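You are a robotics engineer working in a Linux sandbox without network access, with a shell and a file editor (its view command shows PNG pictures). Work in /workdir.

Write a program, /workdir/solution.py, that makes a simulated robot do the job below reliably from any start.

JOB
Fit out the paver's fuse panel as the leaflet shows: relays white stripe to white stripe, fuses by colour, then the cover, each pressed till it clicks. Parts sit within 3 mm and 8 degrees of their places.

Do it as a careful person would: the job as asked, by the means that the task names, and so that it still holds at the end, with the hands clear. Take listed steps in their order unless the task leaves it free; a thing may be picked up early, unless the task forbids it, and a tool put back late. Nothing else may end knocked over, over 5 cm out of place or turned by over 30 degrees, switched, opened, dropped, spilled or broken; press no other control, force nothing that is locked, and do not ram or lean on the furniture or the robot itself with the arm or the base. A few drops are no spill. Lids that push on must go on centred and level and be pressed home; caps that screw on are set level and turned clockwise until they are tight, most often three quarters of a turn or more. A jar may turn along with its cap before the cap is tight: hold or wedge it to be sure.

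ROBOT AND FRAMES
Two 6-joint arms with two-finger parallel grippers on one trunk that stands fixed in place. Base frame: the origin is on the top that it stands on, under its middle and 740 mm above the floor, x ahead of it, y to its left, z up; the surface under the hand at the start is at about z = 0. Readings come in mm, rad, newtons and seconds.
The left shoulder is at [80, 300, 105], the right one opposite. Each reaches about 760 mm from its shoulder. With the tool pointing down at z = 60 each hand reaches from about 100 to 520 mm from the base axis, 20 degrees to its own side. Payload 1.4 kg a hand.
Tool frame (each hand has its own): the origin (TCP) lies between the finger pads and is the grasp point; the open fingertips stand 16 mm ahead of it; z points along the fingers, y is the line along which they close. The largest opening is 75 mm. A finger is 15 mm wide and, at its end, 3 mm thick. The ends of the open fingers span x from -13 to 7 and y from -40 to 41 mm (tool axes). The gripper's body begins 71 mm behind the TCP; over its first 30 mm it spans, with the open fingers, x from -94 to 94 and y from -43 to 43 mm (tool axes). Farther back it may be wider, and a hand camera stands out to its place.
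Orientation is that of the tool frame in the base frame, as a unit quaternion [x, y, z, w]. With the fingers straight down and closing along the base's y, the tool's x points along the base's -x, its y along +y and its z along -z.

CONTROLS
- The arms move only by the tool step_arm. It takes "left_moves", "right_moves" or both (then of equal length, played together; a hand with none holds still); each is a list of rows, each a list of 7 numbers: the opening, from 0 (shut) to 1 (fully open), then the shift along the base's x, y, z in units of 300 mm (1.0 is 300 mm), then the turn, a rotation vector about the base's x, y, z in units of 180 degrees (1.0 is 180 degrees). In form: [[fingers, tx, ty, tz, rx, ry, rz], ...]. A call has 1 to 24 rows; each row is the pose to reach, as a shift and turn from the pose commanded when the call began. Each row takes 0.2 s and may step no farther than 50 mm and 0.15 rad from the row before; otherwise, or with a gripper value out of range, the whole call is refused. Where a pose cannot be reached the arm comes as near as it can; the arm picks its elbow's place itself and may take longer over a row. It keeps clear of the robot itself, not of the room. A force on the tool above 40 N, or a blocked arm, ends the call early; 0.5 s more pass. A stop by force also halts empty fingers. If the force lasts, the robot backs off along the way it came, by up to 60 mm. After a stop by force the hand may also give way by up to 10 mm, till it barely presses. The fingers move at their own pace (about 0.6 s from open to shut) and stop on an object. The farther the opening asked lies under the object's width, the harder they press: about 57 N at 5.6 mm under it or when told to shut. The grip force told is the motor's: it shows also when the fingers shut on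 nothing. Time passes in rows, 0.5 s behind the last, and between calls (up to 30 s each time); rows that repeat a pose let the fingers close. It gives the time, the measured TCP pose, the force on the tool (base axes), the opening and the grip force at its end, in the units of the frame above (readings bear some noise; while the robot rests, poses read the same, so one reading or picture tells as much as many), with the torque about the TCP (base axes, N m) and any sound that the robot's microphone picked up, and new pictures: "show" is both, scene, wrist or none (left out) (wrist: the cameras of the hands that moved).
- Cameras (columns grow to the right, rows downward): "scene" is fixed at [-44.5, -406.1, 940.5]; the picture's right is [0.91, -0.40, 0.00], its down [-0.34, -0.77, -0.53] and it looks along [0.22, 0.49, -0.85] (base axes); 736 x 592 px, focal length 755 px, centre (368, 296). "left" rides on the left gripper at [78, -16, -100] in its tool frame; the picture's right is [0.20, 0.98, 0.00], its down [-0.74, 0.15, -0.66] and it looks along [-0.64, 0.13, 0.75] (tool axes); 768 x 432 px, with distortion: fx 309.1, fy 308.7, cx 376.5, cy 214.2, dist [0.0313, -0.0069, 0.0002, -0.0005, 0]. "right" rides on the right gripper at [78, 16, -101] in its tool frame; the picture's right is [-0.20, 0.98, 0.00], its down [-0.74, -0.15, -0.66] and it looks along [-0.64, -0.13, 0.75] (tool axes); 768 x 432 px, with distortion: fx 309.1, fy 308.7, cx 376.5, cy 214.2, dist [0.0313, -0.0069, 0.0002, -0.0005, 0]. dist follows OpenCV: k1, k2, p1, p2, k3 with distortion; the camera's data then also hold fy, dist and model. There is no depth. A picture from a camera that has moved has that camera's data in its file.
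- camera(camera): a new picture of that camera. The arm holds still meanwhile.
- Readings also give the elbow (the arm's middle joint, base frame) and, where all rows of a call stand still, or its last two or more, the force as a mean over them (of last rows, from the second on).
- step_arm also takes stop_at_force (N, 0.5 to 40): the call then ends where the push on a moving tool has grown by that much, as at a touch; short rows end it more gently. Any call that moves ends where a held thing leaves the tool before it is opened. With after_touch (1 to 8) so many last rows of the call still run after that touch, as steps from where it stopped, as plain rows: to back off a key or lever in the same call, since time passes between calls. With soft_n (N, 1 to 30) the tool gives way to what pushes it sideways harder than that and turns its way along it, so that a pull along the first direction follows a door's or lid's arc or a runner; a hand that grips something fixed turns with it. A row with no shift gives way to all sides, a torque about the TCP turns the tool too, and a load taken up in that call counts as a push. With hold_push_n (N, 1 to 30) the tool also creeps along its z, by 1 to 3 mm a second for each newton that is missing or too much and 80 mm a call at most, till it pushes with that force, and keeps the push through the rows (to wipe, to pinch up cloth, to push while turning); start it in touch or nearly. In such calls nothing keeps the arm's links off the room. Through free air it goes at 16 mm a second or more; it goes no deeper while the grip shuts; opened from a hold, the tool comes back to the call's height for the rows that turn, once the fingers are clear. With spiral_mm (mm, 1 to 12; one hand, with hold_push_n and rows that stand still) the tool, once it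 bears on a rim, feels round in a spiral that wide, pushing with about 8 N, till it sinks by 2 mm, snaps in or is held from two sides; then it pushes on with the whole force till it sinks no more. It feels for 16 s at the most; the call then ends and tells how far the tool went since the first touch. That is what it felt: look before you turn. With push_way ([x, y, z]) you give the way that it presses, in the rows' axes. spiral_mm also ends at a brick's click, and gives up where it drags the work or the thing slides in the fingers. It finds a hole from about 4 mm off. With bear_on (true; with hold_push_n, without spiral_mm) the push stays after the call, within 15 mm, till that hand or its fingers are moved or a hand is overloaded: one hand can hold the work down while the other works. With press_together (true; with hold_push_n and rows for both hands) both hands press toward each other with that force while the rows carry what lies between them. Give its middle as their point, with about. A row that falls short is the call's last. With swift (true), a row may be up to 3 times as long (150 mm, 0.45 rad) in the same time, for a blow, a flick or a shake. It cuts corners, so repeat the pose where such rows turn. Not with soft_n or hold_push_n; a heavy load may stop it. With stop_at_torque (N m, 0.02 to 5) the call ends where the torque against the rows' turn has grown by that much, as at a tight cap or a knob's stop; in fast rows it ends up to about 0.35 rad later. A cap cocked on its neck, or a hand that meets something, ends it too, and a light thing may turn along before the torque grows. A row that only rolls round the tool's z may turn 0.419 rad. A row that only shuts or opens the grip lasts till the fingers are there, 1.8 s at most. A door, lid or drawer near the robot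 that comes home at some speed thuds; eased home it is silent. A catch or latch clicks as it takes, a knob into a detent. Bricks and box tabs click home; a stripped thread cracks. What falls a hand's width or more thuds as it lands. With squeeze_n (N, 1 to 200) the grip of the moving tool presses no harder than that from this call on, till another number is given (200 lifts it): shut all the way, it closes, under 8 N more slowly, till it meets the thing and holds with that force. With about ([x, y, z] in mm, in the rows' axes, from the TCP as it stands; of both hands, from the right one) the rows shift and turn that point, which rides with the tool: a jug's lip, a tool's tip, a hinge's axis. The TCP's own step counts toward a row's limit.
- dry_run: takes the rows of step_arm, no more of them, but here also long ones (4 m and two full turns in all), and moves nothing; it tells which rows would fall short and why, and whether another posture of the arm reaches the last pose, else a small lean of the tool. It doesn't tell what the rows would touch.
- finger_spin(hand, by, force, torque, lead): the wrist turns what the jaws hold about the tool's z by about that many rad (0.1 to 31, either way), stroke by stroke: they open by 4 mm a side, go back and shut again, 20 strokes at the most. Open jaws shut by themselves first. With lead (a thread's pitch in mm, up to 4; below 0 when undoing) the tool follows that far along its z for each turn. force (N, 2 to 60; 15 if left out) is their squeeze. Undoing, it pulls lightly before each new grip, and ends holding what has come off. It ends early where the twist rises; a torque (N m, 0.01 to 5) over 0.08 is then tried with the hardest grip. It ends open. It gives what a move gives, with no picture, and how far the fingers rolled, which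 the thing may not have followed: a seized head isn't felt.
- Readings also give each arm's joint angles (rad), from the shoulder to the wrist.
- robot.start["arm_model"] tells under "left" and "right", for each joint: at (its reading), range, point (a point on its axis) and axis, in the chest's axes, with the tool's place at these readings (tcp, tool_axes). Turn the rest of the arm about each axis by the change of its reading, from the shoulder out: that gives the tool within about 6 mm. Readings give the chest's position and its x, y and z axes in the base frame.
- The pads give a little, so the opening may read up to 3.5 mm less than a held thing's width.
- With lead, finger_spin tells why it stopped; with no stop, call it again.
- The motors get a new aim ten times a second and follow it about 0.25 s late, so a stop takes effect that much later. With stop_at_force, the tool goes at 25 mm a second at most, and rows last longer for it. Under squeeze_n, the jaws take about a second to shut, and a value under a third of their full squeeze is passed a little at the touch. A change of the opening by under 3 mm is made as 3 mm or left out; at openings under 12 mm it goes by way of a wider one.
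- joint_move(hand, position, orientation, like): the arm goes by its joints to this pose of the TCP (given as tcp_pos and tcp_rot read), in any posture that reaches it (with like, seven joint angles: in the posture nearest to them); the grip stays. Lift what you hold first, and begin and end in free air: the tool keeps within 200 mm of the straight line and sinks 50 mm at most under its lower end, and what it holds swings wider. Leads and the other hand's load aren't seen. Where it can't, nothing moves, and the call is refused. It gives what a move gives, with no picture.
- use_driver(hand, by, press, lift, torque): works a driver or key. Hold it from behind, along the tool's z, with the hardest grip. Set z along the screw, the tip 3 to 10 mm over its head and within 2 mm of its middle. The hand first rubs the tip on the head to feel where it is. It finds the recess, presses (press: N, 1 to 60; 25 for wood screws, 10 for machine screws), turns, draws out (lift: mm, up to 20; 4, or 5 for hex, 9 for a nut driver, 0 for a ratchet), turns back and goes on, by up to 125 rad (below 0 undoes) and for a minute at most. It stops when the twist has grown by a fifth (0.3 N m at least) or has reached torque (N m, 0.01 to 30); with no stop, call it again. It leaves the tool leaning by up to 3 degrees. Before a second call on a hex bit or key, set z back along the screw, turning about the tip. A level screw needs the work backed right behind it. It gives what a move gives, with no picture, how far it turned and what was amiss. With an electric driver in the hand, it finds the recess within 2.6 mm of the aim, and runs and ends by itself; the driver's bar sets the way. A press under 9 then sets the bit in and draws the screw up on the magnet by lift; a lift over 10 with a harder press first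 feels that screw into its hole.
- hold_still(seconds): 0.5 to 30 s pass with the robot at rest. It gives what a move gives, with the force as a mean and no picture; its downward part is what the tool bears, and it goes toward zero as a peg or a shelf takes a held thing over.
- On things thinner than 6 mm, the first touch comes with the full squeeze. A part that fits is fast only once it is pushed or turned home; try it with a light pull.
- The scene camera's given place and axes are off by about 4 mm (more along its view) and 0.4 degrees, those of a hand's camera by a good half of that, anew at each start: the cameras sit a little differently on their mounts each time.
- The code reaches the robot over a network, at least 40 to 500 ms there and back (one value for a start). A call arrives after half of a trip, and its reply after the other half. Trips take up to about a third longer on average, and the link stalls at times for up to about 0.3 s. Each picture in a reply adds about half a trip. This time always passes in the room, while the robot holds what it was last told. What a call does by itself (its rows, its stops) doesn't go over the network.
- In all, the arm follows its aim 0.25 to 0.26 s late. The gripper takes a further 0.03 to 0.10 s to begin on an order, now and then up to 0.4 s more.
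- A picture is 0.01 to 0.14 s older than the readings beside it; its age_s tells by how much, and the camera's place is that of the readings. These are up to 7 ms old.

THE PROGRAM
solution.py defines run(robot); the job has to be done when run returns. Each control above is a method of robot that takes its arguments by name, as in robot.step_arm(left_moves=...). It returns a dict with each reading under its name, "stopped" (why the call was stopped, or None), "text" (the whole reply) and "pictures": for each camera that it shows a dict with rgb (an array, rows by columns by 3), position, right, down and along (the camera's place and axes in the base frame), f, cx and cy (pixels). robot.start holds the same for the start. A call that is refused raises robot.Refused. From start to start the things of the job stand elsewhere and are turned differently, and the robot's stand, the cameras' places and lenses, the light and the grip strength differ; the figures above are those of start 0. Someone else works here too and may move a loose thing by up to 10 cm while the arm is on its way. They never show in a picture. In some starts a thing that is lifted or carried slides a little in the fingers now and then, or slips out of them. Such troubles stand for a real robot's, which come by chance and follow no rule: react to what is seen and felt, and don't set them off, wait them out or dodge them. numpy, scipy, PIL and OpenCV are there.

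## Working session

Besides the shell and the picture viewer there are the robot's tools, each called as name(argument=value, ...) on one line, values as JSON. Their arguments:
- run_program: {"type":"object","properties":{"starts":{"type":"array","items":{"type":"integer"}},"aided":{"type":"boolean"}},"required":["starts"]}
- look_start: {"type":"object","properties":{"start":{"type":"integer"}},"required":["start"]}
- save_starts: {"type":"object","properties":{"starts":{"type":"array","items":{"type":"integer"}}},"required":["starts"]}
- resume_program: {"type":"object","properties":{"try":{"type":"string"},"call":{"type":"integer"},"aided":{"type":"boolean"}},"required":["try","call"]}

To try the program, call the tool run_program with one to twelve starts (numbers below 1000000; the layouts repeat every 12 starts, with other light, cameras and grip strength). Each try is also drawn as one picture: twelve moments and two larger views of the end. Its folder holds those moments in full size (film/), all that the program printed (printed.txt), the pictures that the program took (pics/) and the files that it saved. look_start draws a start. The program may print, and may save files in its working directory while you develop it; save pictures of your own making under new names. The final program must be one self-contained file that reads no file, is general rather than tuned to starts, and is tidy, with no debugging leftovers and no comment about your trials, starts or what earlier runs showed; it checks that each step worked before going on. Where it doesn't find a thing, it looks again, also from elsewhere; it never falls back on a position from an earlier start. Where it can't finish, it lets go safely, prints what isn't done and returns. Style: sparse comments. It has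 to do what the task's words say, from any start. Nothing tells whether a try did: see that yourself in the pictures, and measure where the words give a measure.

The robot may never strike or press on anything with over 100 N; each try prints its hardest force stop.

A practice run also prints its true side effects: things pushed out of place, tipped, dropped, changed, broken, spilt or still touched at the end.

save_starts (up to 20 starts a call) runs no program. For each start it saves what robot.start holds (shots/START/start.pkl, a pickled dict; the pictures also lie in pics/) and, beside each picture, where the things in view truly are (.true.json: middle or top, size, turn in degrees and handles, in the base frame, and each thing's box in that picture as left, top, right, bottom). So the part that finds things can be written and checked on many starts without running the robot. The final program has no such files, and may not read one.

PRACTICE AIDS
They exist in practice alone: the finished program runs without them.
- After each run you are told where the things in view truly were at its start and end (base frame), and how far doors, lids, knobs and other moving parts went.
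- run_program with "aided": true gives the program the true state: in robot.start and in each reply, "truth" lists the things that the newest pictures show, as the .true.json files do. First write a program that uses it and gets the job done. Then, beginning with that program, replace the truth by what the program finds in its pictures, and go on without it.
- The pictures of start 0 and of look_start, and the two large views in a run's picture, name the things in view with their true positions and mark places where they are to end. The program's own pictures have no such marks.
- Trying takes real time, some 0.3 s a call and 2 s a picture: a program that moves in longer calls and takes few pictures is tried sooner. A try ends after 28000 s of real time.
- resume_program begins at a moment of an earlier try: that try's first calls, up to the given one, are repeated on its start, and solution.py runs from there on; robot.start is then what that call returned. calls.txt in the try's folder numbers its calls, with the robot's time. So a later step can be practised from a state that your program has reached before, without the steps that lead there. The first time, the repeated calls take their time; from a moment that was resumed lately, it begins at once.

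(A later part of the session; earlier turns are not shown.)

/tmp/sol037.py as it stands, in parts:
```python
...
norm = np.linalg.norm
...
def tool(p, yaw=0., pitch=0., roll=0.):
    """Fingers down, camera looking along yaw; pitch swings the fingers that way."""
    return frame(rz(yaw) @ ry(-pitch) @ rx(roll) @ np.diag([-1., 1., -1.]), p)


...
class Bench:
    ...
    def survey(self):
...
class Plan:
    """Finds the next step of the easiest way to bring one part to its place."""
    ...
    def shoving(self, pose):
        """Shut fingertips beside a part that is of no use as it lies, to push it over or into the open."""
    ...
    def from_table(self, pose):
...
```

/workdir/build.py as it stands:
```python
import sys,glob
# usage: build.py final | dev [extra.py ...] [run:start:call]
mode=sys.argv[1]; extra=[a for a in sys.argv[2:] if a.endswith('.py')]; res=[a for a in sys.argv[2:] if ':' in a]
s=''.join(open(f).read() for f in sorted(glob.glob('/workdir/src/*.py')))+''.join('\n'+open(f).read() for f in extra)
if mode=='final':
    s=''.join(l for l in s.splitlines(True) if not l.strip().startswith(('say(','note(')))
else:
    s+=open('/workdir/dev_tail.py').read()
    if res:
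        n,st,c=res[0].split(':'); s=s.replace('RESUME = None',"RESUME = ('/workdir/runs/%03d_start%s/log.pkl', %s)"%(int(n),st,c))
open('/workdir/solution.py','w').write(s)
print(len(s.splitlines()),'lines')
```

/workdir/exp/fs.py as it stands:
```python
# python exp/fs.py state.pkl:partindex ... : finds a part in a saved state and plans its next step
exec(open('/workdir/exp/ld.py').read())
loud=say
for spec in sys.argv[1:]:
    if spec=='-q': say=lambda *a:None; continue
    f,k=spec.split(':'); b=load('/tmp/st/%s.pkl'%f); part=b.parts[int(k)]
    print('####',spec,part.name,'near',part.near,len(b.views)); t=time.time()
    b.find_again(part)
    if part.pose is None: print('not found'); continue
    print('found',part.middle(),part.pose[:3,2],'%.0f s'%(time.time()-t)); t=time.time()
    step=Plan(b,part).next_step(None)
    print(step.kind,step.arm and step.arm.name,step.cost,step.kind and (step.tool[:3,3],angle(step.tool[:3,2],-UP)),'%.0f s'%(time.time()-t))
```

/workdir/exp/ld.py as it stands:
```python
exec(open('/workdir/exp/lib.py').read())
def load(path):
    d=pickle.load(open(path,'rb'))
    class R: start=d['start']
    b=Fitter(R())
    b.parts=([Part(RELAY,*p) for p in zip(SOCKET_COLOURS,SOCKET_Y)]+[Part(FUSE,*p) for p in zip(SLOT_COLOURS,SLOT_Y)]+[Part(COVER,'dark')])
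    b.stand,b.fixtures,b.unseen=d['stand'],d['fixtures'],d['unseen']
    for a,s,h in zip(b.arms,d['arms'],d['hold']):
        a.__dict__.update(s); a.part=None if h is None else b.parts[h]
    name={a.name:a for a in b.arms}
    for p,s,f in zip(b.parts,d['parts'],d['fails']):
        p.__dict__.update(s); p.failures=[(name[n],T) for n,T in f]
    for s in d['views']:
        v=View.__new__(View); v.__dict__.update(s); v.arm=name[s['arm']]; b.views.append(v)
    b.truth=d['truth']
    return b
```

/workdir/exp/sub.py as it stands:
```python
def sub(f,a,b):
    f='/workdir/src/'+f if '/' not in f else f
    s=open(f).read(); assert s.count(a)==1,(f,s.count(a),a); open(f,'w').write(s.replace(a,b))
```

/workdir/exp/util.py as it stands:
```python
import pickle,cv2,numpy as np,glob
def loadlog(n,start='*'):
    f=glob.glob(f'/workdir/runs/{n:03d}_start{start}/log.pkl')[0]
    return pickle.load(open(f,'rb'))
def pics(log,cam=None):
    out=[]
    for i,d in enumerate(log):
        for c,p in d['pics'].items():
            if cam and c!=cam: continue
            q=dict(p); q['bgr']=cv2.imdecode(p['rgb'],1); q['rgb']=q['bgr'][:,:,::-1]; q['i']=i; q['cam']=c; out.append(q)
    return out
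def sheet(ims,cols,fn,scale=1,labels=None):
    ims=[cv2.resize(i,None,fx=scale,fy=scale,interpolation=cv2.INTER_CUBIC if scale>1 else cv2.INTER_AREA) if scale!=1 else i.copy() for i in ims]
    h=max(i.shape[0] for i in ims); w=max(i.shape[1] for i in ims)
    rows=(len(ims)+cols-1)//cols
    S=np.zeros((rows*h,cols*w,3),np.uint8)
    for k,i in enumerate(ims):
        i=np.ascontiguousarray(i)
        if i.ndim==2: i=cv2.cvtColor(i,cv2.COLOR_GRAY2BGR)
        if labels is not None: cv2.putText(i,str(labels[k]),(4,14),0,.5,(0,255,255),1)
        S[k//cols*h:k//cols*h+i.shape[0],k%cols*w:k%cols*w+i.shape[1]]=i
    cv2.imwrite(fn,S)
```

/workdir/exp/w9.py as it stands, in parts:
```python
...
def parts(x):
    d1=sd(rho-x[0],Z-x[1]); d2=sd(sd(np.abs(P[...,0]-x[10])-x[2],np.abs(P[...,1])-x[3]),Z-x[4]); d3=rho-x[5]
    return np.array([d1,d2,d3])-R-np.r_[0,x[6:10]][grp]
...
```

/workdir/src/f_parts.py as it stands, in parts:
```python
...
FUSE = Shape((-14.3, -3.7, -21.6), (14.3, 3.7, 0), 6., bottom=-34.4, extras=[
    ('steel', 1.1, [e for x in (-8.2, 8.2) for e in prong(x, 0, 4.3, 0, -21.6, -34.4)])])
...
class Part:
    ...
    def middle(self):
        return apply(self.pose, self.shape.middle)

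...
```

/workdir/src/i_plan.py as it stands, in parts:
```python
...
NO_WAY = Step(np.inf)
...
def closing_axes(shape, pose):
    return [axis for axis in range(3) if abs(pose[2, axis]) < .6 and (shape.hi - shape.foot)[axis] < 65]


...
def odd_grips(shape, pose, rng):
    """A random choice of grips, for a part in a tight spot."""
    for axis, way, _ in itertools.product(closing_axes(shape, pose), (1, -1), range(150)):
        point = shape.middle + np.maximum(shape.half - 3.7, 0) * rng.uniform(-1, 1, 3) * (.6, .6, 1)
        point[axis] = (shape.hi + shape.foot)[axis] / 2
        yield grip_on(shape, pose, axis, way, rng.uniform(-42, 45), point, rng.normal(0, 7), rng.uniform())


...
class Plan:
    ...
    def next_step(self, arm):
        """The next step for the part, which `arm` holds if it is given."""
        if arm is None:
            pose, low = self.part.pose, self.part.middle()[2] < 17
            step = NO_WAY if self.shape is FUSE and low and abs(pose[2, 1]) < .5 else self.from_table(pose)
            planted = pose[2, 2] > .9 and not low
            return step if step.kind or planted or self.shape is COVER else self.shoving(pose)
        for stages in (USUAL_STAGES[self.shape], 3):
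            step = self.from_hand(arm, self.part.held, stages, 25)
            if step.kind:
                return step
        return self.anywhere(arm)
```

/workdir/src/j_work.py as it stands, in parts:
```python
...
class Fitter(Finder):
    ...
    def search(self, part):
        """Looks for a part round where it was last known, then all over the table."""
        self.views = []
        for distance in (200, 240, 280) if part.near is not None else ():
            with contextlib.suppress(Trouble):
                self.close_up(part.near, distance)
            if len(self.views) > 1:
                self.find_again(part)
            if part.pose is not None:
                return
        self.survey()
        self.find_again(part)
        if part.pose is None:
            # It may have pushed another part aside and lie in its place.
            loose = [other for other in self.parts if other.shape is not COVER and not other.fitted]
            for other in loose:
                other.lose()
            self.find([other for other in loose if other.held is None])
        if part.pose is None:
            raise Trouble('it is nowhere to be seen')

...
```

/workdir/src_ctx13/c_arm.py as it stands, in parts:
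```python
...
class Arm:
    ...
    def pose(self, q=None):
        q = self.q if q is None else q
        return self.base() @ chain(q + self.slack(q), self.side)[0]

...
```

```bash
cd /workdir; export OMP_NUM_THREADS=1 OPENBLAS_NUM_THREADS=1; cat exp/lib.py | head -20; (python exp/fs.py s125_f754:4 s125_f352:5 > /tmp/a.log 2>&1 & python exp/fs.py s131_f755:5 s131_f761:5 > /tmp/b.log 2>&1; wait); grep -v " try " /tmp/a.log /tmp/b.log -h | cut -c1-150
```

```text
import sys,time,glob; sys.path.insert(0,'/workdir/exp')
from util import *
for f in sorted(glob.glob('/workdir/src/*.py')): exec(compile(open(f).read(),f,'exec'))
np.set_printoptions(precision=2,suppress=True,linewidth=170)
def say(*a): print(*['%.2f' % x if isinstance(x, float) else x for x in a])
def note(**k): pass
#### s125_f754:4 yellow fuse near [ -6.34 -36.69  36.  ] 2
  fit yellow fuse [  6.61 -29.37  50.72] [0.98 0.18 0.02] 2 0.57 0.74
  fit yellow fuse [ 49.23 -48.73   4.3 ] [-0.59  0.58  0.56] 2 0.31 0.42
  fit yellow fuse [24.7  -5.76 28.41] [0.85 0.11 0.52] 2 0.28 0.41
  fit yellow fuse [ 11.57 -21.14  43.31] [0.99 0.05 0.13] 2 0.37 0.47
  fit yellow fuse [ 60.51 -52.68  -0.38] [0.09 1.   0.02] 2 0.26 0.36
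  fit yellow fuse [ 11.72 -24.92  48.13] [0.86 0.39 0.32] 2 0.30 0.60
  fit yellow fuse [31.14 21.03  9.35] [ 0.39  0.68 -0.62] 2 0.31 0.43
  fit yellow fuse [   0.13 -134.85   47.02] [ 1.   -0.01 -0.01] 1 0.32 0.00
found [  6.61 -29.37  50.72] [0.98 0.18 0.02] 8 s
take right 2.542475870011086 (array([ -0.18, -28.95,  62.  ]), 3.95178508724077) 12 s
#### s125_f352:5 green fuse near None 2
  fit green fuse [ 22.69 -85.5   38.39] [-0.02 -0.97  0.22] 1 0.32 0.34
  fit green fuse [ 16.03 -54.03  41.25] [ 0.33 -0.77 -0.54] 2 0.22 0.18
not found
#### s131_f755:5 green fuse near [-33.88  -7.56  19.64] 2
  fit green fuse [-33.46  -7.67  20.13] [-0.03  0.   -1.  ] 2 0.56 0.94
  fit green fuse [-33.43  -7.67  20.2 ] [-0.03  0.01 -1.  ] 2 0.56 0.94
  fit green fuse [ 20.89 -50.45  36.76] [-0.1   0.99 -0.1 ] 2 0.28 0.48
  fit green fuse [-33.88  -7.13  20.31] [-0.04 -0.96 -0.27] 2 0.34 0.95
  fit green fuse [ 16.88 -87.1   40.73] [-0.66 -0.05  0.75] 2 0.31 0.31
  fit green fuse [276.03 407.41  37.3 ] [-0.41  0.91 -0.08] 1 0.62 0.51
  fit green fuse [  3.72 -27.28  52.42] [ 0.71 -0.39  0.58] 2 0.21 0.08
  fit green fuse [-35.57 -40.89  50.71] [-0.06  0.96  0.27] 2 0.37 0.40
  fit green fuse [268.38 392.91  41.84] [-0.45  0.89 -0.08] 1 0.62 0.50
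  fit green fuse [ -3.66 -69.    45.89] [ 0.02  1.   -0.01] 2 0.25 0.03
found [-33.46  -7.67  20.13] [-0.03  0.   -1.  ] 9 s
None None inf None 17 s
#### s131_f761:5 green fuse near [-33.46  -7.67  20.13] 3
  fit green fuse [-33.97  -7.67  20.44] [ 0.01 -0.01 -1.  ] 3 0.44 0.70
  fit green fuse [ 28.66 -51.41  44.3 ] [ 0.01 -1.   -0.09] 3 0.29 0.04
  fit green fuse [-43.36  -0.92  19.46] [ 0.02 -0.94 -0.33] 3 0.26 0.60
  fit green fuse [-22.49 -18.86  53.55] [ 0.12  0.99 -0.06] 3 0.22 0.24
  fit green fuse [ 20.86 -93.66  38.8 ] [-0.01 -0.98 -0.21] 2 0.28 0.29
  fit green fuse [-34.7   -8.15  21.12] [ 0.02 -0.05 -1.  ] 3 0.37 0.74
  fit green fuse [275.29 415.64  36.49] [-0.51  0.86 -0.05] 1 0.57 0.38
  fit green fuse [263.88 400.66  39.15] [-0.91  0.4   0.13] 1 0.47 0.28
found [-33.97  -7.67  20.44] [ 0.01 -0.01 -1.  ] 13 s
None None inf None 20 s
```

```bash
cd /workdir; export OMP_NUM_THREADS=1 OPENBLAS_NUM_THREADS=1; cat > /tmp/t3.py <<'E'
exec(open('/workdir/exp/ld.py').read())
for f in sys.argv[1:]:
    b=load('/tmp/st/%s.pkl'%f); part=b.parts[5]; t=time.time()
    print(f,part.middle(),part.pose[:3,:3].round(2).tolist())
    pl=Plan(b,part)
    s=pl.from_table(part.pose); print('table',s.kind,s.cost,s.kind and (s.tool[:3,3],s.tool[:3,2],s.tool[:3,1]),'%.0f s'%(time.time()-t))
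    s=pl.shoving(part.pose); print('shove',s.kind,s.cost,s.kind and (s.tool[:3,3],s.goal[1]),'%.0f s'%(time.time()-t))
E
python /tmp/t3.py s131_p660 s131_p732 > /tmp/a.log 2>&1 & python /tmp/t3.py s131_p755 s131_p769; wait; cat /tmp/a.log; grep -n "def hand_pieces" -A25 src/c_arm.py src/d_room.py | head -60; grep -n "def gaps" -B2 -A25 src/d_room.py
```

```text
s131_p755 [-33.46  -7.67  20.13] [[-0.02, 1.0, -0.03], [1.0, 0.02, 0.0], [0.0, -0.03, -1.0]]
table None inf None 12 s
shove None inf None 16 s
s131_p660 [-51.94 -44.63  15.55] [[0.37, -0.93, 0.05], [-0.93, -0.37, -0.02], [0.04, -0.04, -1.0]]
table take 0.7005374336038737 (array([-51.4 , -44.1 ,  32.74]), array([-0.,  0., -1.]), array([ 0.37, -0.93,  0.  ])) 10 s
shove drag 3.297163382412673 (array([-76.55, -60.01,  39.95]), array([35.52, 18.56,  0.  ])) 12 s
s131_p732 [-33.93 -45.83  20.79] [[-0.02, -1.0, -0.05], [-1.0, 0.02, -0.04], [0.04, 0.05, -1.0]]
table None inf None 8 s
shove drag 9.438071230099949 (array([-34.31, -85.15,  45.2 ]), array([ 0.02, 48.8 ,  0.  ])) 13 s
src/c_arm.py:65:def hand_pieces(width):
src/c_arm.py-66-    """The two fingers and their rail as convex bodies in the tool's frame."""
src/c_arm.py-67-    outline = [(5, 0, 16), (-8, 0, 16), (5, 3, 16), (-8, 3, 16), (5, 2, -53), (-72, 2, -53), (5, 23, -53),
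src/c_arm.py-68-               (-72, 23, -53), (5, 2, -66), (-80, 2, -66), (5, 23, -66), (-80, 23, -66)]
src/c_arm.py-69-    finger = np.array(outline, float) + (0, width / 2, 0)
src/c_arm.py-70-    return finger, finger * (1, -1, 1), corners((-90, -62, -90), (-2, 62, -63))
src/c_arm.py-71-
src/c_arm.py-72-
src/c_arm.py-73-class Arm:
src/c_arm.py-74-    """One arm: its calibration, and moves that allow for the play in its soft joints."""
src/c_arm.py-75-
src/c_arm.py-76-    def __init__(self, robot, name):
src/c_arm.py-77-        self.robot, self.name, self.side = robot, name, 1 if name == 'left' else -1
src/c_arm.py-78-        self.limits = np.degrees(np.array(robot.start['arm_model'][name]['range'])[JOINTS])
src/c_arm.py-79-        self.stand = np.eye(4)
src/c_arm.py-80-        self.faults, self.doubt = FAULTS.copy(), np.diag(FAULT_SPREAD ** 2)
src/c_arm.py-81-        self.sightings = []
src/c_arm.py-82-        self.opening = 1.
src/c_arm.py-83-        self.aim = None
src/c_arm.py-84-        self.clicks, self.part = 0, None
src/c_arm.py-85-        self.take(robot.start)
src/c_arm.py-86-        self.mount = inv(self.read) @ View(robot.start['pictures'][name]).read
src/c_arm.py-87-        self.start = self.home = self.aim = self.q
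src/c_arm.py-88-        self.play = PLAY.copy()
src/c_arm.py-89-        self.lost = True
src/c_arm.py-90-
39-        return outside + np.minimum(np.maximum(np.maximum(x, y), z), 0) - self.radius[:, None]
40-
41:    def gaps(self, arm, q, width, load=np.zeros((0, 3))):
42-        """How near the arm and its load come to each box, and last to the robot's own body."""
43-        T, places, axes = chain(q + arm.slack(q), arm.side)
44-        balls = hand_balls(round(width), arm.side)
45-        motor = places[4] + 62 * arm.side * axes[4]
46-        links = np.vstack([np.linspace(places[2], places[3], 6), (places[3] + places[4]) / 2, motor])
47-        points = apply(arm.base(), np.vstack([apply(T, balls[:, :3]), links, apply(T, load)]))
48-        radii = np.r_[balls[:, 3], np.full(len(links), 48.), np.zeros(len(load))]
49-        return np.r_[(self.distances(points) - radii).min(1), arm.leeway(q, width)]
50-
51-    def hides(self, eye, points):
52-        half = (self.half + self.radius[:, None])[:, None]
53-        return pierces(self.local(eye[None]), self.local(points), half).any(0)
54-
55-
56-@functools.lru_cache(None)
57-def hand_balls(width, side):
58-    """Balls that outline a hand in its tool's frame: middles and radii."""
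59-    balls = []
60-    for z in (16, 10, 3, -6, -18, -32, -46, -62):
61-        back, thick = -9 - .92 * (16 - z), min(3 + .28 * (16 - z), 23)
62-        balls += [(x, s * (width / 2 + y), z, 0) for x in np.linspace(back, 6, 3 + (16 - z) // 14)
63-                  for y in (0, thick) for s in (1, -1)]
64-    balls += [(x, y, -84, 18) for x in (-78, -44, -11) for y in (-46, -15, 15, 46)]
65-    balls += [(x, -16 * side * x / 78, -100, r) for x, r in ((25, 14), (50, 14), (78, 22))]
66-    balls += [(-44, 0, z, 38) for z in (-125, -150, -175)]Traceback (most recent call last):
  File "/tmp/t3.py", line 4, in <module>
    print(f,part.middle(),part.pose[:3,:3].round(2).tolist())
            ~~~~~~~~~~~^^
  File "/workdir/src/f_parts.py", line 71, in middle
    return apply(self.pose, self.shape.middle)
  File "/workdir/src/a_geom.py", line 82, in apply
    return np.asarray(points, float) @ T[:3, :3].T + T[:3, 3]
                                       ~^^^^^^^^
TypeError: 'NoneType' object is not subscriptable
```

```bash
cd /workdir; export OMP_NUM_THREADS=1 OPENBLAS_NUM_THREADS=1; python - <<'E'
exec(open('exp/sub.py').read())
sub('i_plan.py',"""    for axis, way, _ in itertools.product(closing_axes(shape, pose), (1, -1), range(150)):
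        point = shape.middle + np.maximum(shape.half - 3.7, 0) * rng.uniform(-1, 1, 3) * (.6, .6, 1)
""","""    scope = np.maximum((shape.half - 3.7) * (.6, .6, 1), 4.5 * (abs(pose[2, 1]) < .35))
    for axis, way, _ in itertools.product(closing_axes(shape, pose), (1, -1), range(150)):
        point = shape.middle + scope * rng.uniform(-1, 1, 3)
""")
sub('i_plan.py',"""            step = NO_WAY if self.shape is FUSE and low and abs(pose[2, 1]) < .5 else self.from_table(pose)
""","""            step = self.shoving(pose) if self.shape is FUSE and low and abs(pose[2, 1]) < .5 else NO_WAY
            step = step if step.cost < 3 else self.from_table(pose)
""")
sub('j_work.py',"""            if part.pose is not None:
                return
        self.survey()
""","""            if part.pose is not None and norm(part.middle() - part.near) < 250:
                return
            part.pose = None
        self.survey()
""")
E
cat > /tmp/t3.py <<'E'
exec(open('/workdir/exp/ld.py').read())
for f in sys.argv[1:]:
    b=load('/tmp/st/%s.pkl'%f); part=b.parts[5]; t=time.time()
    s=Plan(b,part).next_step(None); print(f,s.kind,s.cost,s.kind and (s.tool[:3,3],s.tool[:3,2],s.tool[:3,1]),'%.0f s'%(time.time()-t))
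E
python /tmp/t3.py s131_p660 s131_p732 > /tmp/a.log 2>&1 & python /tmp/t3.py s131_p755 ; wait; cat /tmp/a.log
```

```text
s131_p755 None inf None 14 s
s131_p660 take 0.7005374336038737 (array([-51.4 , -44.1 ,  32.74]), array([-0.,  0., -1.]), array([ 0.37, -0.93,  0.  ])) 8 s
s131_p732 take 7.241296117488573 (array([-45.65, -44.94,  34.62]), array([ 0.69, -0.06, -0.72]), array([ 0.08,  1.  , -0.01])) 10 s
```

```bash
cd /workdir; export OMP_NUM_THREADS=1 OPENBLAS_NUM_THREADS=1; cat > /tmp/t4.py <<'E'
exec(open('/workdir/exp/ld.py').read())
say=lambda *a:None
for spec in sys.argv[1:]:
    f,k=spec.split(':'); b=load('/tmp/st/%s.pkl'%f); part=b.parts[int(k)]; t=time.time()
    stock=list(b.views); part.pose=None
    b.close_up=lambda p,d: b.views.append(stock.pop(0)) if stock else None
    b.survey=lambda: (print('survey'),b.views.extend(stock))
    try: b.search(part)
    except Trouble as e: print('trouble',e)
    print(spec,'%.0f s'%(time.time()-t),[(p.name[:3],None if p.pose is None else p.middle().round().tolist()) for p in b.parts])
E
python /tmp/t4.py s120_f254:1 s125_f754:4 s120_f254:9 > /tmp/a.log 2>&1 & python /tmp/t4.py s128_f195:1 s131_f732:5 s131_f761:5; wait; cat /tmp/a.log
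```

```text
survey
s128_f195:1 70 s [('gre', [-184.0, 154.0, 14.0]), ('bro', [-87.0, 124.0, 14.0]), ('gre', [-107.0, 161.0, 14.0]), ('ora', [-187.0, -147.0, 4.0]), ('yel', [-174.0, 11.0, 4.0]), ('gre', [-66.0, -164.0, 4.0]), ('blu', [-7.0, -232.0, 4.0]), ('gre', [-73.0, -96.0, 7.0]), ('red', [-201.0, -226.0, 4.0]), ('cov', [-90.0, 306.0, 18.0])]
s131_f732:5 2 s [('gre', [-218.0, -2.0, 14.0]), ('bro', [0.0, 59.0, 40.0]), ('gre', [0.0, 19.0, 40.0]), ('ora', [0.0, -15.0, 47.0]), ('yel', [-221.0, -99.0, 4.0]), ('gre', [-35.0, -40.0, 13.0]), ('blu', [2.0, -335.0, 4.0]), ('gre', [-115.0, -118.0, 28.0]), ('red', [-195.0, -318.0, 4.0]), ('cov', [-71.0, 287.0, 18.0])]
s131_f761:5 13 s [('gre', [-218.0, -2.0, 14.0]), ('bro', [0.0, 59.0, 40.0]), ('gre', [0.0, 19.0, 40.0]), ('ora', [0.0, -15.0, 47.0]), ('yel', [-221.0, -99.0, 4.0]), ('gre', [-34.0, -8.0, 20.0]), ('blu', [2.0, -335.0, 4.0]), ('gre', [-115.0, -118.0, 28.0]), ('red', [-195.0, -318.0, 4.0]), ('cov', [-71.0, 287.0, 18.0])]
survey
s120_f254:1 58 s [('gre', [-103.0, 177.0, 14.0]), ('bro', [-227.0, -70.0, 14.0]), ('gre', [-196.0, 19.0, 14.0]), ('ora', [2.0, -257.0, 4.0]), ('yel', [-264.0, -60.0, 4.0]), ('gre', [-256.0, -139.0, 4.0]), ('blu', [-132.0, -288.0, 28.0]), ('gre', [-158.0, -73.0, 4.0]), ('red', [-204.0, -342.0, 4.0]), ('cov', [-91.0, 286.0, 18.0])]
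s125_f754:4 7 s [('gre', [-98.0, 246.0, 14.0]), ('bro', [0.0, 59.0, 40.0]), ('gre', [0.0, 19.0, 40.0]), ('ora', [0.0, -15.0, 47.0]), ('yel', [7.0, -29.0, 51.0]), ('gre', [0.0, -53.0, 47.0]), ('blu', [13.0, -210.0, 4.0]), ('gre', [-196.0, -236.0, 4.0]), ('red', [-54.0, -233.0, 4.0]), ('cov', [128.0, 296.0, 18.0])]
survey
s120_f254:9 3 s [('gre', [-103.0, 177.0, 14.0]), ('bro', None), ('gre', [-196.0, 19.0, 14.0]), ('ora', [2.0, -257.0, 4.0]), ('yel', [-241.0, -58.0, 4.0]), ('gre', [-255.0, -138.0, 4.0]), ('blu', [-132.0, -288.0, 27.0]), ('gre', [-157.0, -72.0, 4.0]), ('red', [-203.0, -342.0, 4.0]), ('cov', [-88.0, 287.0, 18.0])]
```

```bash
cd /workdir; export OMP_NUM_THREADS=1 OPENBLAS_NUM_THREADS=1; python build.py final; python exp/lint.py; cp solution.py exp/final_v3.py; rm -rf src_ctx14; cp -r src src_ctx14; diff exp/final_v2.py solution.py; awk 'length>120' solution.py | wc -l; python -c "import solution"
```

```text
2214 lines
unused local find_bar layer
unused local find_bar layer
2214 lines
991a992
> LABELS = [((-22, y - 17.2, 0), (22, y + 17.2, 0)) for y in (-LABEL_Y, LABEL_Y)]
993c994
<     ('yellow', 1.5, [e for y in (-LABEL_Y, LABEL_Y) for e in plate((-22, y - 17.2, 0), (22, y + 17.2, 0), 9., 1)])])
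---
>     ('yellow', 1.5, [e for label in LABELS for e in plate(*label, 9., 1)])])
1034,1036c1035,1040
<         """A fuse that stands well above the table has its blades down in a slot, out of sight."""
<         if pose is not None and self.shape is FUSE and pose[2, 2] < -.8 and apply(pose, FUSE.middle)[2] > 18:
<             pose = pose @ frame(rx(180), 2 * FUSE.middle)
---
>         """A fuse that stands on the rack or right over a slot has its blades down in it, out of sight."""
>         if pose is not None and self.shape is FUSE and pose[2, 2] < -.8:
>             x, y, z = apply(pose, FUSE.middle)
>             slotted = z > 40 and abs(x) < 4 and np.abs(y - SLOT_Y).min() < 4 and abs(pose[0, 0]) > .97
>             if slotted or (18 < z < 40 and abs(x) > 60):
>                 pose = pose @ frame(rx(180), 2 * FUSE.middle)
1041a1046,1049
>     def lose(self):
>         if self.pose is not None:
>             self.near, self.pose = self.middle(), None
> 
1343c1351
< LEVELS = (4., 14., 26., 40.)
---
> LEVELS = (4., 14., 26., 40., 54.)
1467c1475,1477
<         values = likely[k, i, j] * ramp(taken.distances(points).min(0), -4, 3 if part.shape is FUSE else 12)
---
>         gaps = taken.distances(points).min(0)
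>         borne = (points[:, 2] < LEVELS[-1]) | (gaps < 25)
>         values = likely[k, i, j] * borne * ramp(gaps, -4, 3 if part.shape is FUSE else 12)
1506a1517,1534
>     def lookalikes(self, part):
>         """The corners of the other things that are known to have a part's colour."""
>         for other in self.parts:
>             if other.pose is not None and other.name == part.name:
>                 yield apply(other.pose, corners(other.shape.lo, other.shape.hi))
>             elif other.pose is not None and other.shape is COVER and part.colour == 'yellow':
>                 yield from (apply(other.pose, corners(*label)) for label in LABELS)
> 
>     def find_again(self, part):
>         views, self.views = self.views, [copy.copy(view) for view in self.views]
>         for view in self.views:
>             view.blind = view.blind.copy()
>             for body in self.lookalikes(part):
>                 if apply(inv(view.pose), body)[:, 2].min() > 30:
>                     view.hide(body, 3)
>         self.find([part])
>         self.views = views
> 
1576a1605
>     scope = np.maximum((shape.half - 3.7) * (.6, .6, 1), 4.5 * (abs(pose[2, 1]) < .35))
1578c1607
<         point = shape.middle + np.maximum(shape.half - 3.7, 0) * rng.uniform(-1, 1, 3) * (.6, .6, 1)
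---
>         point = shape.middle + scope * rng.uniform(-1, 1, 3)
1806a1836,1839
>         if best is NO_WAY and options:
>             # No grip leads on from here, but any of them will bring it into the open.
>             cost, arm, grip, width = options[0]
>             return Step(cost, 'take', arm, pose @ grip.tool, (grip, width))
1812,1813c1845,1847
<             pose, low = self.part.pose, self.part.middle()[2] < 20
<             step = NO_WAY if self.shape is FUSE and low and abs(pose[2, 1]) < .5 else self.from_table(pose)
---
>             pose, low = self.part.pose, self.part.middle()[2] < 17
>             step = self.shoving(pose) if self.shape is FUSE and low and abs(pose[2, 1]) < .5 else NO_WAY
>             step = step if step.cost < 3 else self.from_table(pose)
1852,1853c1886,1887
<                 self.find([part])
<             if part.pose is not None:
---
>                 self.find_again(part)
>             if part.pose is not None and norm(part.middle() - part.near) < 250:
1854a1889
>             part.pose = None
1856c1891,1897
<         self.find([part])
---
>         self.find_again(part)
>         if part.pose is None:
>             # It may have pushed another part aside and lie in its place.
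>             loose = [other for other in self.parts if other.shape is not COVER and not other.fitted]
>             for other in loose:
>                 other.lose()
>             self.find([other for other in loose if other.held is None])
1873,1875c1914,1916
<         change = apart(shape, before, pose)
<         painted = outline * min(1., filled / .4) > (.25 if sought else .5) and not (odd and change > 6)
<         glaring = outline > (.4 if sought else .6) and change < 4
---
>         moved = min(apart(shape, T, pose) for T in turned(shape, before))
>         painted = outline * min(1., filled / .4) > (.25 if sought else .5) and not (odd and moved > 6)
>         glaring = outline > (.4 if sought else .6) and apart(shape, before, pose) < 4
1877c1918
<             part.near, part.pose = part.middle(), None
---
>             part.lose()
1959c2000
<             part.near, part.pose = part.middle(), None
---
>             part.lose()
2104c2145
<                     part.near, part.pose = part.near if part.pose is None else part.middle(), None
---
>                     part.lose()
0
```

```bash
cd /workdir; grep -h "\] found" runs/037_start*/say.txt | sed 's/tilt//g; s/err//g; s/  */ /g' | cut -c1-420
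```

```text
[92] found [('gre', ' [-0.1 -0.2 -0.1] 90/90'), ('bro', ' [-0.3 -0.5 -0.1] 90/90'), ('gre', ' [-0.6 0.2 -0.1] 90/90'), ('ora', ' [0.5 0.2 0.1] 90/89'), ('yel', ' [-0.4 -0.1 0.1] 90/89'), ('gre', ' [-0.2 0.1 0.1] 90/89'), ('blu', ' [-0. -0.4 -1.4] 2/0'), ('gre', ' [-0.3 -0.3 0.1] 90/89'), ('red', ' [ 0.3 -0.2 0.1] 90/89'), ('cov', ' [-1.1 0.3 0. ] 0/0')]
[96] found [('gre', ' [ 0.6 -0.3 -0.1] 90/90'), ('bro', ' [ 1. 0. -0.1] 90/90'), ('gre', ' [ 0.5 1.2 -0.1] 90/90'), ('ora', ' [0.2 0.1 0.1] 90/89'), ('yel', ' [-0.3 -0.4 0.1] 90/89'), ('gre', ' [-0.5 0.2 0.1] 90/89'), ('blu', ' [-0.2 0.2 0.1] 90/89'), ('gre', ' [0.4 0.5 0.1] 90/89'), ('red', ' [-0.2 0.5 0.1] 90/89'), ('cov', ' [0.9 1.3 0. ] 0/0')]
[90] found [('gre', ' [-0.2 0. -0.1] 90/90'), ('bro', ' [-0.4 -0.2 -0.1] 90/90'), ('gre', ' [ 0.2 -0.3 -0.1] 90/90'), ('ora', ' [0.3 0. 0.2] 0/0'), ('yel', ' [-0.5 0.1 0.1] 90/89'), ('gre', ' [-0.4 0.3 0.1] 90/89'), ('blu', ' [-0.5 -0. 0.1] 90/89'), ('gre', ' [ 0.7 -1. 0.1] 90/89'), ('red', ' [-0.6 -0.6 0.1] 90/89'), ('cov', ' [-1.4 -0.3 0. ] 0/0')]
[88] found [('gre', ' [-0.9 -0.6 -0.1] 90/90'), ('bro', ' [ 0.1 -0.5 -0.1] 90/90'), ('gre', ' [-0.7 -0.2 -0.1] 90/90'), ('ora', ' [ 0.4 -0.7 0.1] 90/89'), ('yel', ' [-0. -0.3 0.1] 90/89'), ('gre', ' [-0.5 -0.8 0.1] 90/89'), ('blu', ' [-0.1 -0.8 0.1] 90/89'), ('gre', ' [-0.6 -0.7 0.1] 90/89'), ('red', ' [ 0.8 -0.4 0.1] 90/89'), ('cov', ' [ 1.7 -0.9 0. ] 0/0')]
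[70] found [('gre', ' [-0.1 -0. -0.1] 90/90'), ('bro', ' [ 0.2 0.4 -0.1] 90/90'), ('gre', ' [-0.1 0.9 -0.1] 90/90'), ('ora', 'unseen'), ('yel', ' [1.4 0.3 0.1] 90/89'), ('gre', ' [1. 0.2 0.1] 90/89'), ('blu', ' [1.2 1.3 0.1] 90/89'), ('gre', ' [ 0.5 -0. 0.1] 90/89'), ('red', ' [1. 1. 0.1] 90/89'), ('cov', ' [0.4 2.6 0. ] 0/0')]
[88] found [('gre', ' [-0.5 0. -0.1] 90/90'), ('bro', ' [ 0.3 0.8 -0.1] 90/90'), ('gre', ' [-0.8 0.8 -0.1] 90/90'), ('ora', ' [-0.3 -0.5 0.1] 90/89'), ('yel', ' [-0.4 0.3 0.3] 101/103'), ('gre', ' [0.4 0.1 0.1] 90/89'), ('blu', ' [0.2 0.1 0.4] 79/79'), ('gre', ' [-0.1 0.5 0.1] 90/89'), ('red', 'unseen'), ('cov', ' [-0. -0.9 0. ] 0/0')]
[90] found [('gre', ' [ 0.4 -0.1 -0.1] 90/90'), ('bro', ' [ 0.3 -0.2 -0.1] 90/90'), ('gre', ' [ 0.2 0. -0.1] 90/90'), ('ora', ' [0.4 0.1 0.1] 90/89'), ('yel', ' [0.6 0.1 0.1] 90/89'), ('gre', ' [-0.1 0.2 0.1] 90/89'), ('blu', ' [ 0.1 -0.3 0.1] 90/89'), ('gre', ' [-0.1 0.3 -0.4] 105/105'), ('red', ' [ 0.4 -1. 0.1] 90/89'), ('cov', ' [-1.4 1.7 0. ] 0/0')]
[82] found [('gre', ' [ 0.2 0.5 -0.1] 90/90'), ('bro', ' [-0. -0.1 -0.1] 90/90'), ('gre', ' [-0.2 0.9 -0.1] 90/90'), ('ora', ' [-0.2 0.2 -0.6] 101/102'), ('yel', ' [0.2 0.1 0.1] 90/89'), ('gre', ' [0. 0.7 0.1] 90/89'), ('blu', ' [-0.5 1. 0.1] 90/89'), ('gre', ' [-0.5 0.4 0.1] 90/89'), ('red', ' [-0.2 -0.1 0.1] 90/89'), ('cov', ' [-0.3 -0.3 -0. ] 0/0')]
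[84] found [('gre', ' [ 0.1 -0.4 -0.1] 90/90'), ('bro', ' [-0. 0.2 -0.1] 90/90'), ('gre', ' [-0.6 0.6 -0.1] 90/90'), ('ora', ' [-0.7 0.4 0.1] 90/89'), ('yel', ' [0.3 0.4 0.1] 90/89'), ('gre', ' [-0.8 -0.2 0.1] 90/89'), ('blu', ' [-0.8 0.3 0.1] 90/89'), ('gre', ' [-0.1 -0.3 0.1] 90/89'), ('red', ' [-0.1 0.3 0.1] 90/89'), ('cov', ' [1.8 0.9 0. ] 0/0')]
[86] found [('gre', ' [ 0.6 -0.5 -0.1] 90/90'), ('bro', ' [-0.1 0. -0.1] 90/90'), ('gre', ' [-0. -0.6 -0.1] 90/90'), ('ora', ' [ 0.3 -0.6 0.1] 90/89'), ('yel', ' [ 0.5 -0.4 0.1] 90/89'), ('gre', ' [0.9 0. 0.1] 90/89'), ('blu', ' [ 0.9 -0.6 0.1] 90/89'), ('gre', ' [-0.4 0.1 -0.8] 2/0'), ('red', ' [ 0.3 -0.3 0.1] 90/89'), ('cov', ' [-0. 0.7 0. ] 0/0')]
```

run_program(starts=[272,273,274,275,276,277,278,279,280,281])

```text
start 272: the program ran to its end; ended at 1320 s after 830 calls; force stops 1, the hardest at 40 N; side effects: none; picture: runs/038_start272/film.png
truly, at the start (base frame, mm): orange fuse middle [145.0, -91.0, 4.0], turned 70.0 degrees; yellow fuse middle [149.0, 60.0, 4.0], turned -170.0 degrees; green fuse middle [261.0, -51.0, 9.0], turned 136.0 degrees; blue fuse middle [317.0, -184.0, 4.0], turned -155.0 degrees; green fuse middle [258.0, -115.0, 4.0], turned -172.0 degrees; red fuse middle [133.0, -171.0, 4.0], turned 46.0 degrees; grey relay middle [232.0, 192.0, 14.0], turned -99.0 degrees; brown relay middle [215.0, 104.0, 14.0], turned -92.0 degrees; grey relay middle [150.0, 207.0, 14.0], turned 37.0 degrees; fuse panel cover middle [241.0, 354.0, 18.0], turned 143.0 degrees; fuse panel leaflet middle [541.0, 17.0, 133.0], turned -93.0 degrees; terminals box middle [665.0, -430.0, 30.0], turned -95.0 degrees; contact cleaner can middle [665.0, 550.0, 99.0], turned -70.0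 degrees
truly, at the end (base frame, mm): fuse panel cover middle [330.0, 50.0, 46.0], turned 90.0 degrees
The panel is fitted out.

start 273: the program ran to its end; ended at 1859 s after 898 calls; force stops 0; side effects: none; picture: runs/038_start273/film.png
truly, at the start (base frame, mm): orange fuse middle [258.0, -118.0, 10.0], turned 94.0 degrees; yellow fuse middle [130.0, -11.0, 4.0], turned -96.0 degrees; green fuse middle [68.0, -72.0, 4.0], turned -78.0 degrees; blue fuse middle [244.0, -361.0, 4.0], turned -54.0 degrees; green fuse middle [83.0, -107.0, 4.0], turned 48.0 degrees; red fuse middle [325.0, -270.0, 4.0], turned 43.0 degrees; grey relay middle [267.0, 222.0, 14.0], turned -76.0 degrees; brown relay middle [223.0, 53.0, 14.0], turned 148.0 degrees; grey relay middle [222.0, 156.0, 14.0], turned 133.0 degrees; fuse panel cover middle [455.0, 311.0, 18.0], turned 87.0 degrees; fuse panel leaflet middle [526.0, -85.0, 133.0], turned -87.0 degrees; terminals box middle [665.0, -480.0, 30.0], turned -95.0 degrees; contact cleaner can middle [665.0, 500.0, 99.0], turned -70.0 degrees
truly, at the end (base frame, mm): fuse panel cover middle [330.0, 0.0, 46.0], turned -90.0 degrees
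The panel is fitted out.

start 274: the program ran to its end; ended at 1216 s after 678 calls; force stops 0; side effects: none; picture: runs/038_start274/film.png
truly, at the start (base frame, mm): orange fuse middle [114.0, -182.0, 4.0], turned 173.0 degrees; yellow fuse middle [254.0, -164.0, 4.0], turned -180.0 degrees; green fuse middle [158.0, -60.0, 4.0], turned -25.0 degrees; blue fuse middle [223.0, -404.0, 4.0], turned -156.0 degrees; green fuse middle [24.0, -154.0, 4.0], turned -149.0 degrees; red fuse middle [302.0, -275.0, 4.0], turned -166.0 degrees; grey relay middle [81.0, -45.0, 14.0], turned 126.0 degrees; brown relay middle [220.0, -38.0, 14.0], turned -125.0 degrees; grey relay middle [229.0, 28.0, 14.0], turned -33.0 degrees; fuse panel cover middle [399.0, 270.0, 18.0], turned 176.0 degrees; fuse panel leaflet middle [562.0, -131.0, 133.0], turned -96.0 degrees; contact cleaner can middle [665.0, 450.0, 99.0], turned -70.0 degrees; terminals box middle [665.0, -530.0, 30.0], turned -95.0 degrees
truly, at the end (base frame, mm): orange fuse middle [329.0, -65.0, 41.0], turned -90.0 degrees; yellow fuse middle [329.0, -84.0, 41.0], turned -90.0 degrees; green fuse middle [330.0, -103.0, 41.0], turned -90.0 degrees; blue fuse middle [329.0, -122.0, 41.0], turned -90.0 degrees; green fuse middle [330.0, -141.0, 41.0], turned -90.0 degrees; red fuse middle [330.0, -160.0, 41.0], turned -90.0 degrees; grey relay middle [330.0, 49.0, 35.0], turned -90.0 degrees; brown relay middle [330.0, 9.0, 35.0], turned -90.0 degrees; grey relay middle [330.0, -31.0, 35.0], turned -90.0 degrees; fuse panel cover middle [330.0, -50.0, 46.0], turned 90.0 degrees
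The panel is fitted out.

start 275: the program ran to its end; ended at 1332 s after 820 calls; force stops 0; side effects: none; picture: runs/038_start275/film.png
truly, at the start (base frame, mm): orange fuse middle [291.0, -277.0, 4.0], turned 110.0 degrees; yellow fuse middle [102.0, -147.0, 4.0], turned 165.0 degrees; green fuse middle [215.0, -168.0, 22.0], turned -90.0 degrees; blue fuse middle [325.0, -387.0, 4.0], turned -156.0 degrees; green fuse middle [143.0, -248.0, 4.0], turned 26.0 degrees; red fuse middle [130.0, -372.0, 4.0], turned -137.0 degrees; grey relay middle [106.0, 80.0, 14.0], turned -121.0 degrees; brown relay middle [219.0, -22.0, 14.0], turned 114.0 degrees; grey relay middle [114.0, -55.0, 14.0], turned -52.0 degrees; fuse panel cover middle [259.0, 236.0, 18.0], turned 177.0 degrees; fuse panel leaflet middle [525.0, -165.0, 133.0], turned -100.0 degrees; contact cleaner can middle [665.0, 450.0, 99.0], turned -70.0 degrees; terminals box middle [665.0, -530.0, 30.0], turned -95.0 degrees
truly, at the end (base frame, mm): orange fuse middle [329.0, -65.0, 41.0], turned -90.0 degrees; yellow fuse middle [329.0, -84.0, 41.0], turned -90.0 degrees; green fuse middle [330.0, -141.0, 40.0], turned -90.0 degrees; blue fuse middle [329.0, -122.0, 41.0], turned -90.0 degrees; green fuse middle [330.0, -103.0, 41.0], turned -90.0 degrees; red fuse middle [329.0, -160.0, 40.0], turned -90.0 degrees; grey relay middle [330.0, 49.0, 35.0], turned -89.0 degrees; brown relay middle [330.0, 9.0, 35.0], turned -90.0 degrees; grey relay middle [330.0, -31.0, 35.0], turned -90.0 degrees; fuse panel cover middle [330.0, -50.0, 46.0], turned 90.0 degrees
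The panel is fitted out.

start 276: the program ran to its end; ended at 1340 s after 793 calls; force stops 0; side effects: none; picture: runs/038_start276/film.png
truly, at the start (base frame, mm): orange fuse middle [333.0, -101.0, 4.0], turned 75.0 degrees; yellow fuse middle [88.0, 98.0, 4.0], turned 103.0 degrees; green fuse middle [171.0, 84.0, 4.0], turned 107.0 degrees; blue fuse middle [198.0, -138.0, 22.0], turned 61.0 degrees; green fuse middle [81.0, 10.0, 4.0], turned -13.0 degrees; red fuse middle [124.0, -186.0, 4.0], turned 117.0 degrees; grey relay middle [232.0, 326.0, 14.0], turned -12.0 degrees; brown relay middle [219.0, 159.0, 14.0], turned 79.0 degrees; grey relay middle [135.0, 174.0, 14.0], turned 84.0 degrees; fuse panel cover middle [240.0, 436.0, 18.0], turned 8.0 degrees; terminals box middle [665.0, -330.0, 30.0], turned -95.0 degrees; fuse panel leaflet middle [535.0, -21.0, 133.0], turned -96.0 degrees; contact cleaner can middle [665.0, 650.0, 99.0], turned -70.0 degrees
truly, at the end (base frame, mm): fuse panel cover middle [330.0, 150.0, 46.0], turned -90.0 degrees
The panel is fitted out.

start 277: the program ran to its end; ended at 1392 s after 747 calls; force stops 0; side effects: none; picture: runs/038_start277/film.png
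truly, at the start (base frame, mm): orange fuse middle [383.0, -180.0, 4.0], turned -166.0 degrees; yellow fuse middle [142.0, -49.0, 4.0], turned -50.0 degrees; green fuse middle [256.0, -83.0, 4.0], turned -177.0 degrees; blue fuse middle [314.0, -337.0, 4.0], turned -130.0 degrees; green fuse middle [147.0, -157.0, 4.0], turned 161.0 degrees; red fuse middle [176.0, -267.0, 4.0], turned 89.0 degrees; grey relay middle [183.0, 190.0, 14.0], turned -57.0 degrees; brown relay middle [77.0, 54.0, 14.0], turned 61.0 degrees; grey relay middle [187.0, 57.0, 14.0], turned -147.0 degrees; fuse panel cover middle [387.0, 391.0, 18.0], turned 58.0 degrees; terminals box middle [665.0, -430.0, 30.0], turned -95.0 degrees; fuse panel leaflet middle [578.0, 20.0, 133.0], turned -84.0 degrees; contact cleaner can middle [665.0, 550.0, 99.0], turned -70.0 degrees
truly, at the end (base frame, mm): fuse panel cover middle [330.0, 50.0, 46.0], turned -90.0 degrees
The panel is fitted out.

start 278: the program ran to its end; ended at 1736 s after 928 calls; force stops 0; side effects: none; picture: runs/038_start278/film.png
truly, at the start (base frame, mm): orange fuse middle [215.0, -106.0, 22.0], turned -90.0 degrees; yellow fuse middle [255.0, -65.0, 4.0], turned -101.0 degrees; green fuse middle [103.0, -62.0, 4.0], turned 96.0 degrees; blue fuse middle [27.0, -175.0, 4.0], turned 49.0 degrees; green fuse middle [303.0, -222.0, 4.0], turned 35.0 degrees; red fuse middle [143.0, -172.0, 4.0], turned -84.0 degrees; grey relay middle [176.0, 208.0, 14.0], turned -14.0 degrees; brown relay middle [141.0, -8.0, 14.0], turned -2.0 degrees; grey relay middle [237.0, 142.0, 14.0], turned -165.0 degrees; fuse panel cover middle [393.0, 310.0, 18.0], turned -28.0 degrees; fuse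 panel leaflet middle [535.0, -32.0, 133.0], turned -110.0 degrees; contact cleaner can middle [665.0, 550.0, 99.0], turned -70.0 degrees; terminals box middle [665.0, -430.0, 30.0], turned -95.0 degrees
truly, at the end (base frame, mm): fuse panel cover middle [330.0, 50.0, 46.0], turned -90.0 degrees
The panel is fitted out.

start 279: the program ran to its end; ended at 1386 s after 776 calls; force stops 0; side effects: none; picture: runs/038_start279/film.png
truly, at the start (base frame, mm): orange fuse middle [134.0, 233.0, 4.0], turned 19.0 degrees; yellow fuse middle [211.0, 270.0, 4.0], turned -102.0 degrees; green fuse middle [272.0, 122.0, 4.0], turned 47.0 degrees; blue fuse middle [87.0, 165.0, 4.0], turned -175.0 degrees; green fuse middle [216.0, 25.0, 4.0], turned -143.0 degrees; red fuse middle [296.0, -35.0, 4.0], turned -105.0 degrees; grey relay middle [346.0, 442.0, 14.0], turned 118.0 degrees; brown relay middle [294.0, 322.0, 14.0], turned 5.0 degrees; grey relay middle [416.0, 317.0, 14.0], turned 38.0 degrees; fuse panel cover middle [631.0, 313.0, 18.0], turned -46.0 degrees; terminals box middle [308.0, -421.0, 30.0], turned -140.0 degrees; fuse panel leaflet middle [571.0, -21.0, 133.0], turned -134.0 degrees
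truly, at the end (base frame, mm): fuse panel cover middle [410.0, 156.0, 46.0], turned -135.0 degrees; terminals box middle [308.0, -421.0, 30.0], turned -140.0 degrees
The panel is fitted out.

start 280: the program ran to its end; ended at 1627 s after 985 calls; force stops 0; side effects: none; picture: runs/038_start280/film.png
truly, at the start (base frame, mm): orange fuse middle [170.0, -19.0, 4.0], turned -77.0 degrees; yellow fuse middle [61.0, 83.0, 4.0], turned -84.0 degrees; green fuse middle [215.0, 32.0, 22.0], turned -90.0 degrees; blue fuse middle [159.0, -196.0, 4.0], turned 32.0 degrees; green fuse middle [83.0, -48.0, 4.0], turned -91.0 degrees; red fuse middle [282.0, -145.0, 4.0], turned -112.0 degrees; grey relay middle [214.0, 290.0, 14.0], turned -161.0 degrees; brown relay middle [114.0, 197.0, 14.0], turned -143.0 degrees; grey relay middle [159.0, 115.0, 14.0], turned 58.0 degrees; fuse panel cover middle [287.0, 442.0, 18.0], turned -155.0 degrees; fuse panel leaflet middle [548.0, 59.0, 133.0], turned -77.0 degrees; terminals box middle [665.0, -330.0, 30.0], turned -95.0 degrees; contact cleaner can middle [665.0, 650.0, 99.0], turned -70.0 degrees
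truly, at the end (base frame, mm): fuse panel cover middle [330.0, 150.0, 46.0], turned 90.0 degrees
brown relay: the left arm would come too near the robot
brown relay: the left arm would come too near the robot
blue fuse: it did not click
The panel is fitted out.

start 281: the program ran to its end; ended at 1374 s after 746 calls; force stops 0; side effects: none; picture: runs/038_start281/film.png
truly, at the start (base frame, mm): yellow fuse middle [324.0, -338.0, 4.0], turned -103.0 degrees; green fuse middle [387.0, -363.0, 4.0], turned 179.0 degrees; blue fuse middle [570.0, -290.0, 4.0], turned 74.0 degrees; green fuse middle [443.0, -458.0, 4.0], turned 29.0 degrees; red fuse middle [541.0, -355.0, 4.0], turned 41.0 degrees; grey relay middle [172.0, -49.0, 14.0], turned 13.0 degrees; brown relay middle [331.0, -226.0, 14.0], turned 128.0 degrees; grey relay middle [214.0, -178.0, 14.0], turned -76.0 degrees; fuse panel cover middle [293.0, 143.0, 18.0], turned -28.0 degrees; contact cleaner can middle [293.0, 435.0, 99.0], turned -25.0 degrees; fuse panel leaflet middle [605.0, -63.0, 133.0], turned -49.0 degrees
truly, at the end (base frame, mm): grey relay middle [397.0, -142.0, 35.0], turned -45.0 degrees; brown relay middle [369.0, -114.0, 35.0], turned -45.0 degrees; grey relay middle [340.0, -86.0, 35.0], turned -45.0 degrees; fuse panel cover middle [410.0, -156.0, 46.0], turned -45.0 degrees
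The panel is fitted out.
```

```bash
cd /workdir; cmp solution.py exp/final_v3.py && echo same; cat exp/lov2.py; ls runs/038_start280 runs/038_start280/film; for d in runs/038_start*; do echo == $d; cat $d/printed.txt; done; python exp/lov2.py 38
```

```text
same
import sys,glob,json,cv2,numpy as np
sys.path.insert(0,'exp')
exec(open('/workdir/exp/lib.py').read())
n=int(sys.argv[1]); ims=[];lab=[]
for d in sorted(glob.glob(f'runs/{n:03d}_start*')):
    fs=sorted(glob.glob(d+'/pics/*.png'),key=lambda f:int(f.split('/')[-1].split('_')[0]))[-24:]
    rows=[]
    for f in fs:
        im=cv2.imread(f); hsv=cv2.cvtColor(cv2.GaussianBlur(im,(0,0),1),cv2.COLOR_BGR2HSV).astype(float); h,s,v=hsv[...,0]*2,hsv[...,1]/255,hsv[...,2]
        m=[((np.abs((h-H+180)%360-180)<12)&(s>.55)&(v>60)) for H in (357,135,222)]
        z=json.load(open(f[:-4]+'.json'))
        rows.append((min(k.sum() for k in m),m[0][120:200,340:430].sum()>500,f,im))
    last=max([k for k,r in enumerate(rows) if r[1]]+[-1])
    best=max(rows[last+1:],key=first)
    ims.append(cv2.resize(best[3][:300],(640,250))); lab.append(d[-8:]+' '+best[2].split('/')[-1])
sheet(ims,2,'v/a.png',1,lab)
runs/038_start280:
calls.txt
film
film.png
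pics
printed.txt
solution.py

runs/038_start280/film:
00_0s.png
01_53s.png
02_96s.png
03_168s.png
04_259s.png
05_402s.png
06_557s.png
07_804s.png
08_942s.png
09_1161s.png
10_1356s.png
11_1627s.png
== runs/038_start272
The panel is fitted out.
== runs/038_start273
The panel is fitted out.
== runs/038_start274
The panel is fitted out.
== runs/038_start275
The panel is fitted out.
== runs/038_start276
The panel is fitted out.
== runs/038_start277
The panel is fitted out.
== runs/038_start278
The panel is fitted out.
== runs/038_start279
The panel is fitted out.
== runs/038_start280
brown relay: the left arm would come too near the robot
brown relay: the left arm would come too near the robot
blue fuse: it did not click
The panel is fitted out.
== runs/038_start281
The panel is fitted out.
```

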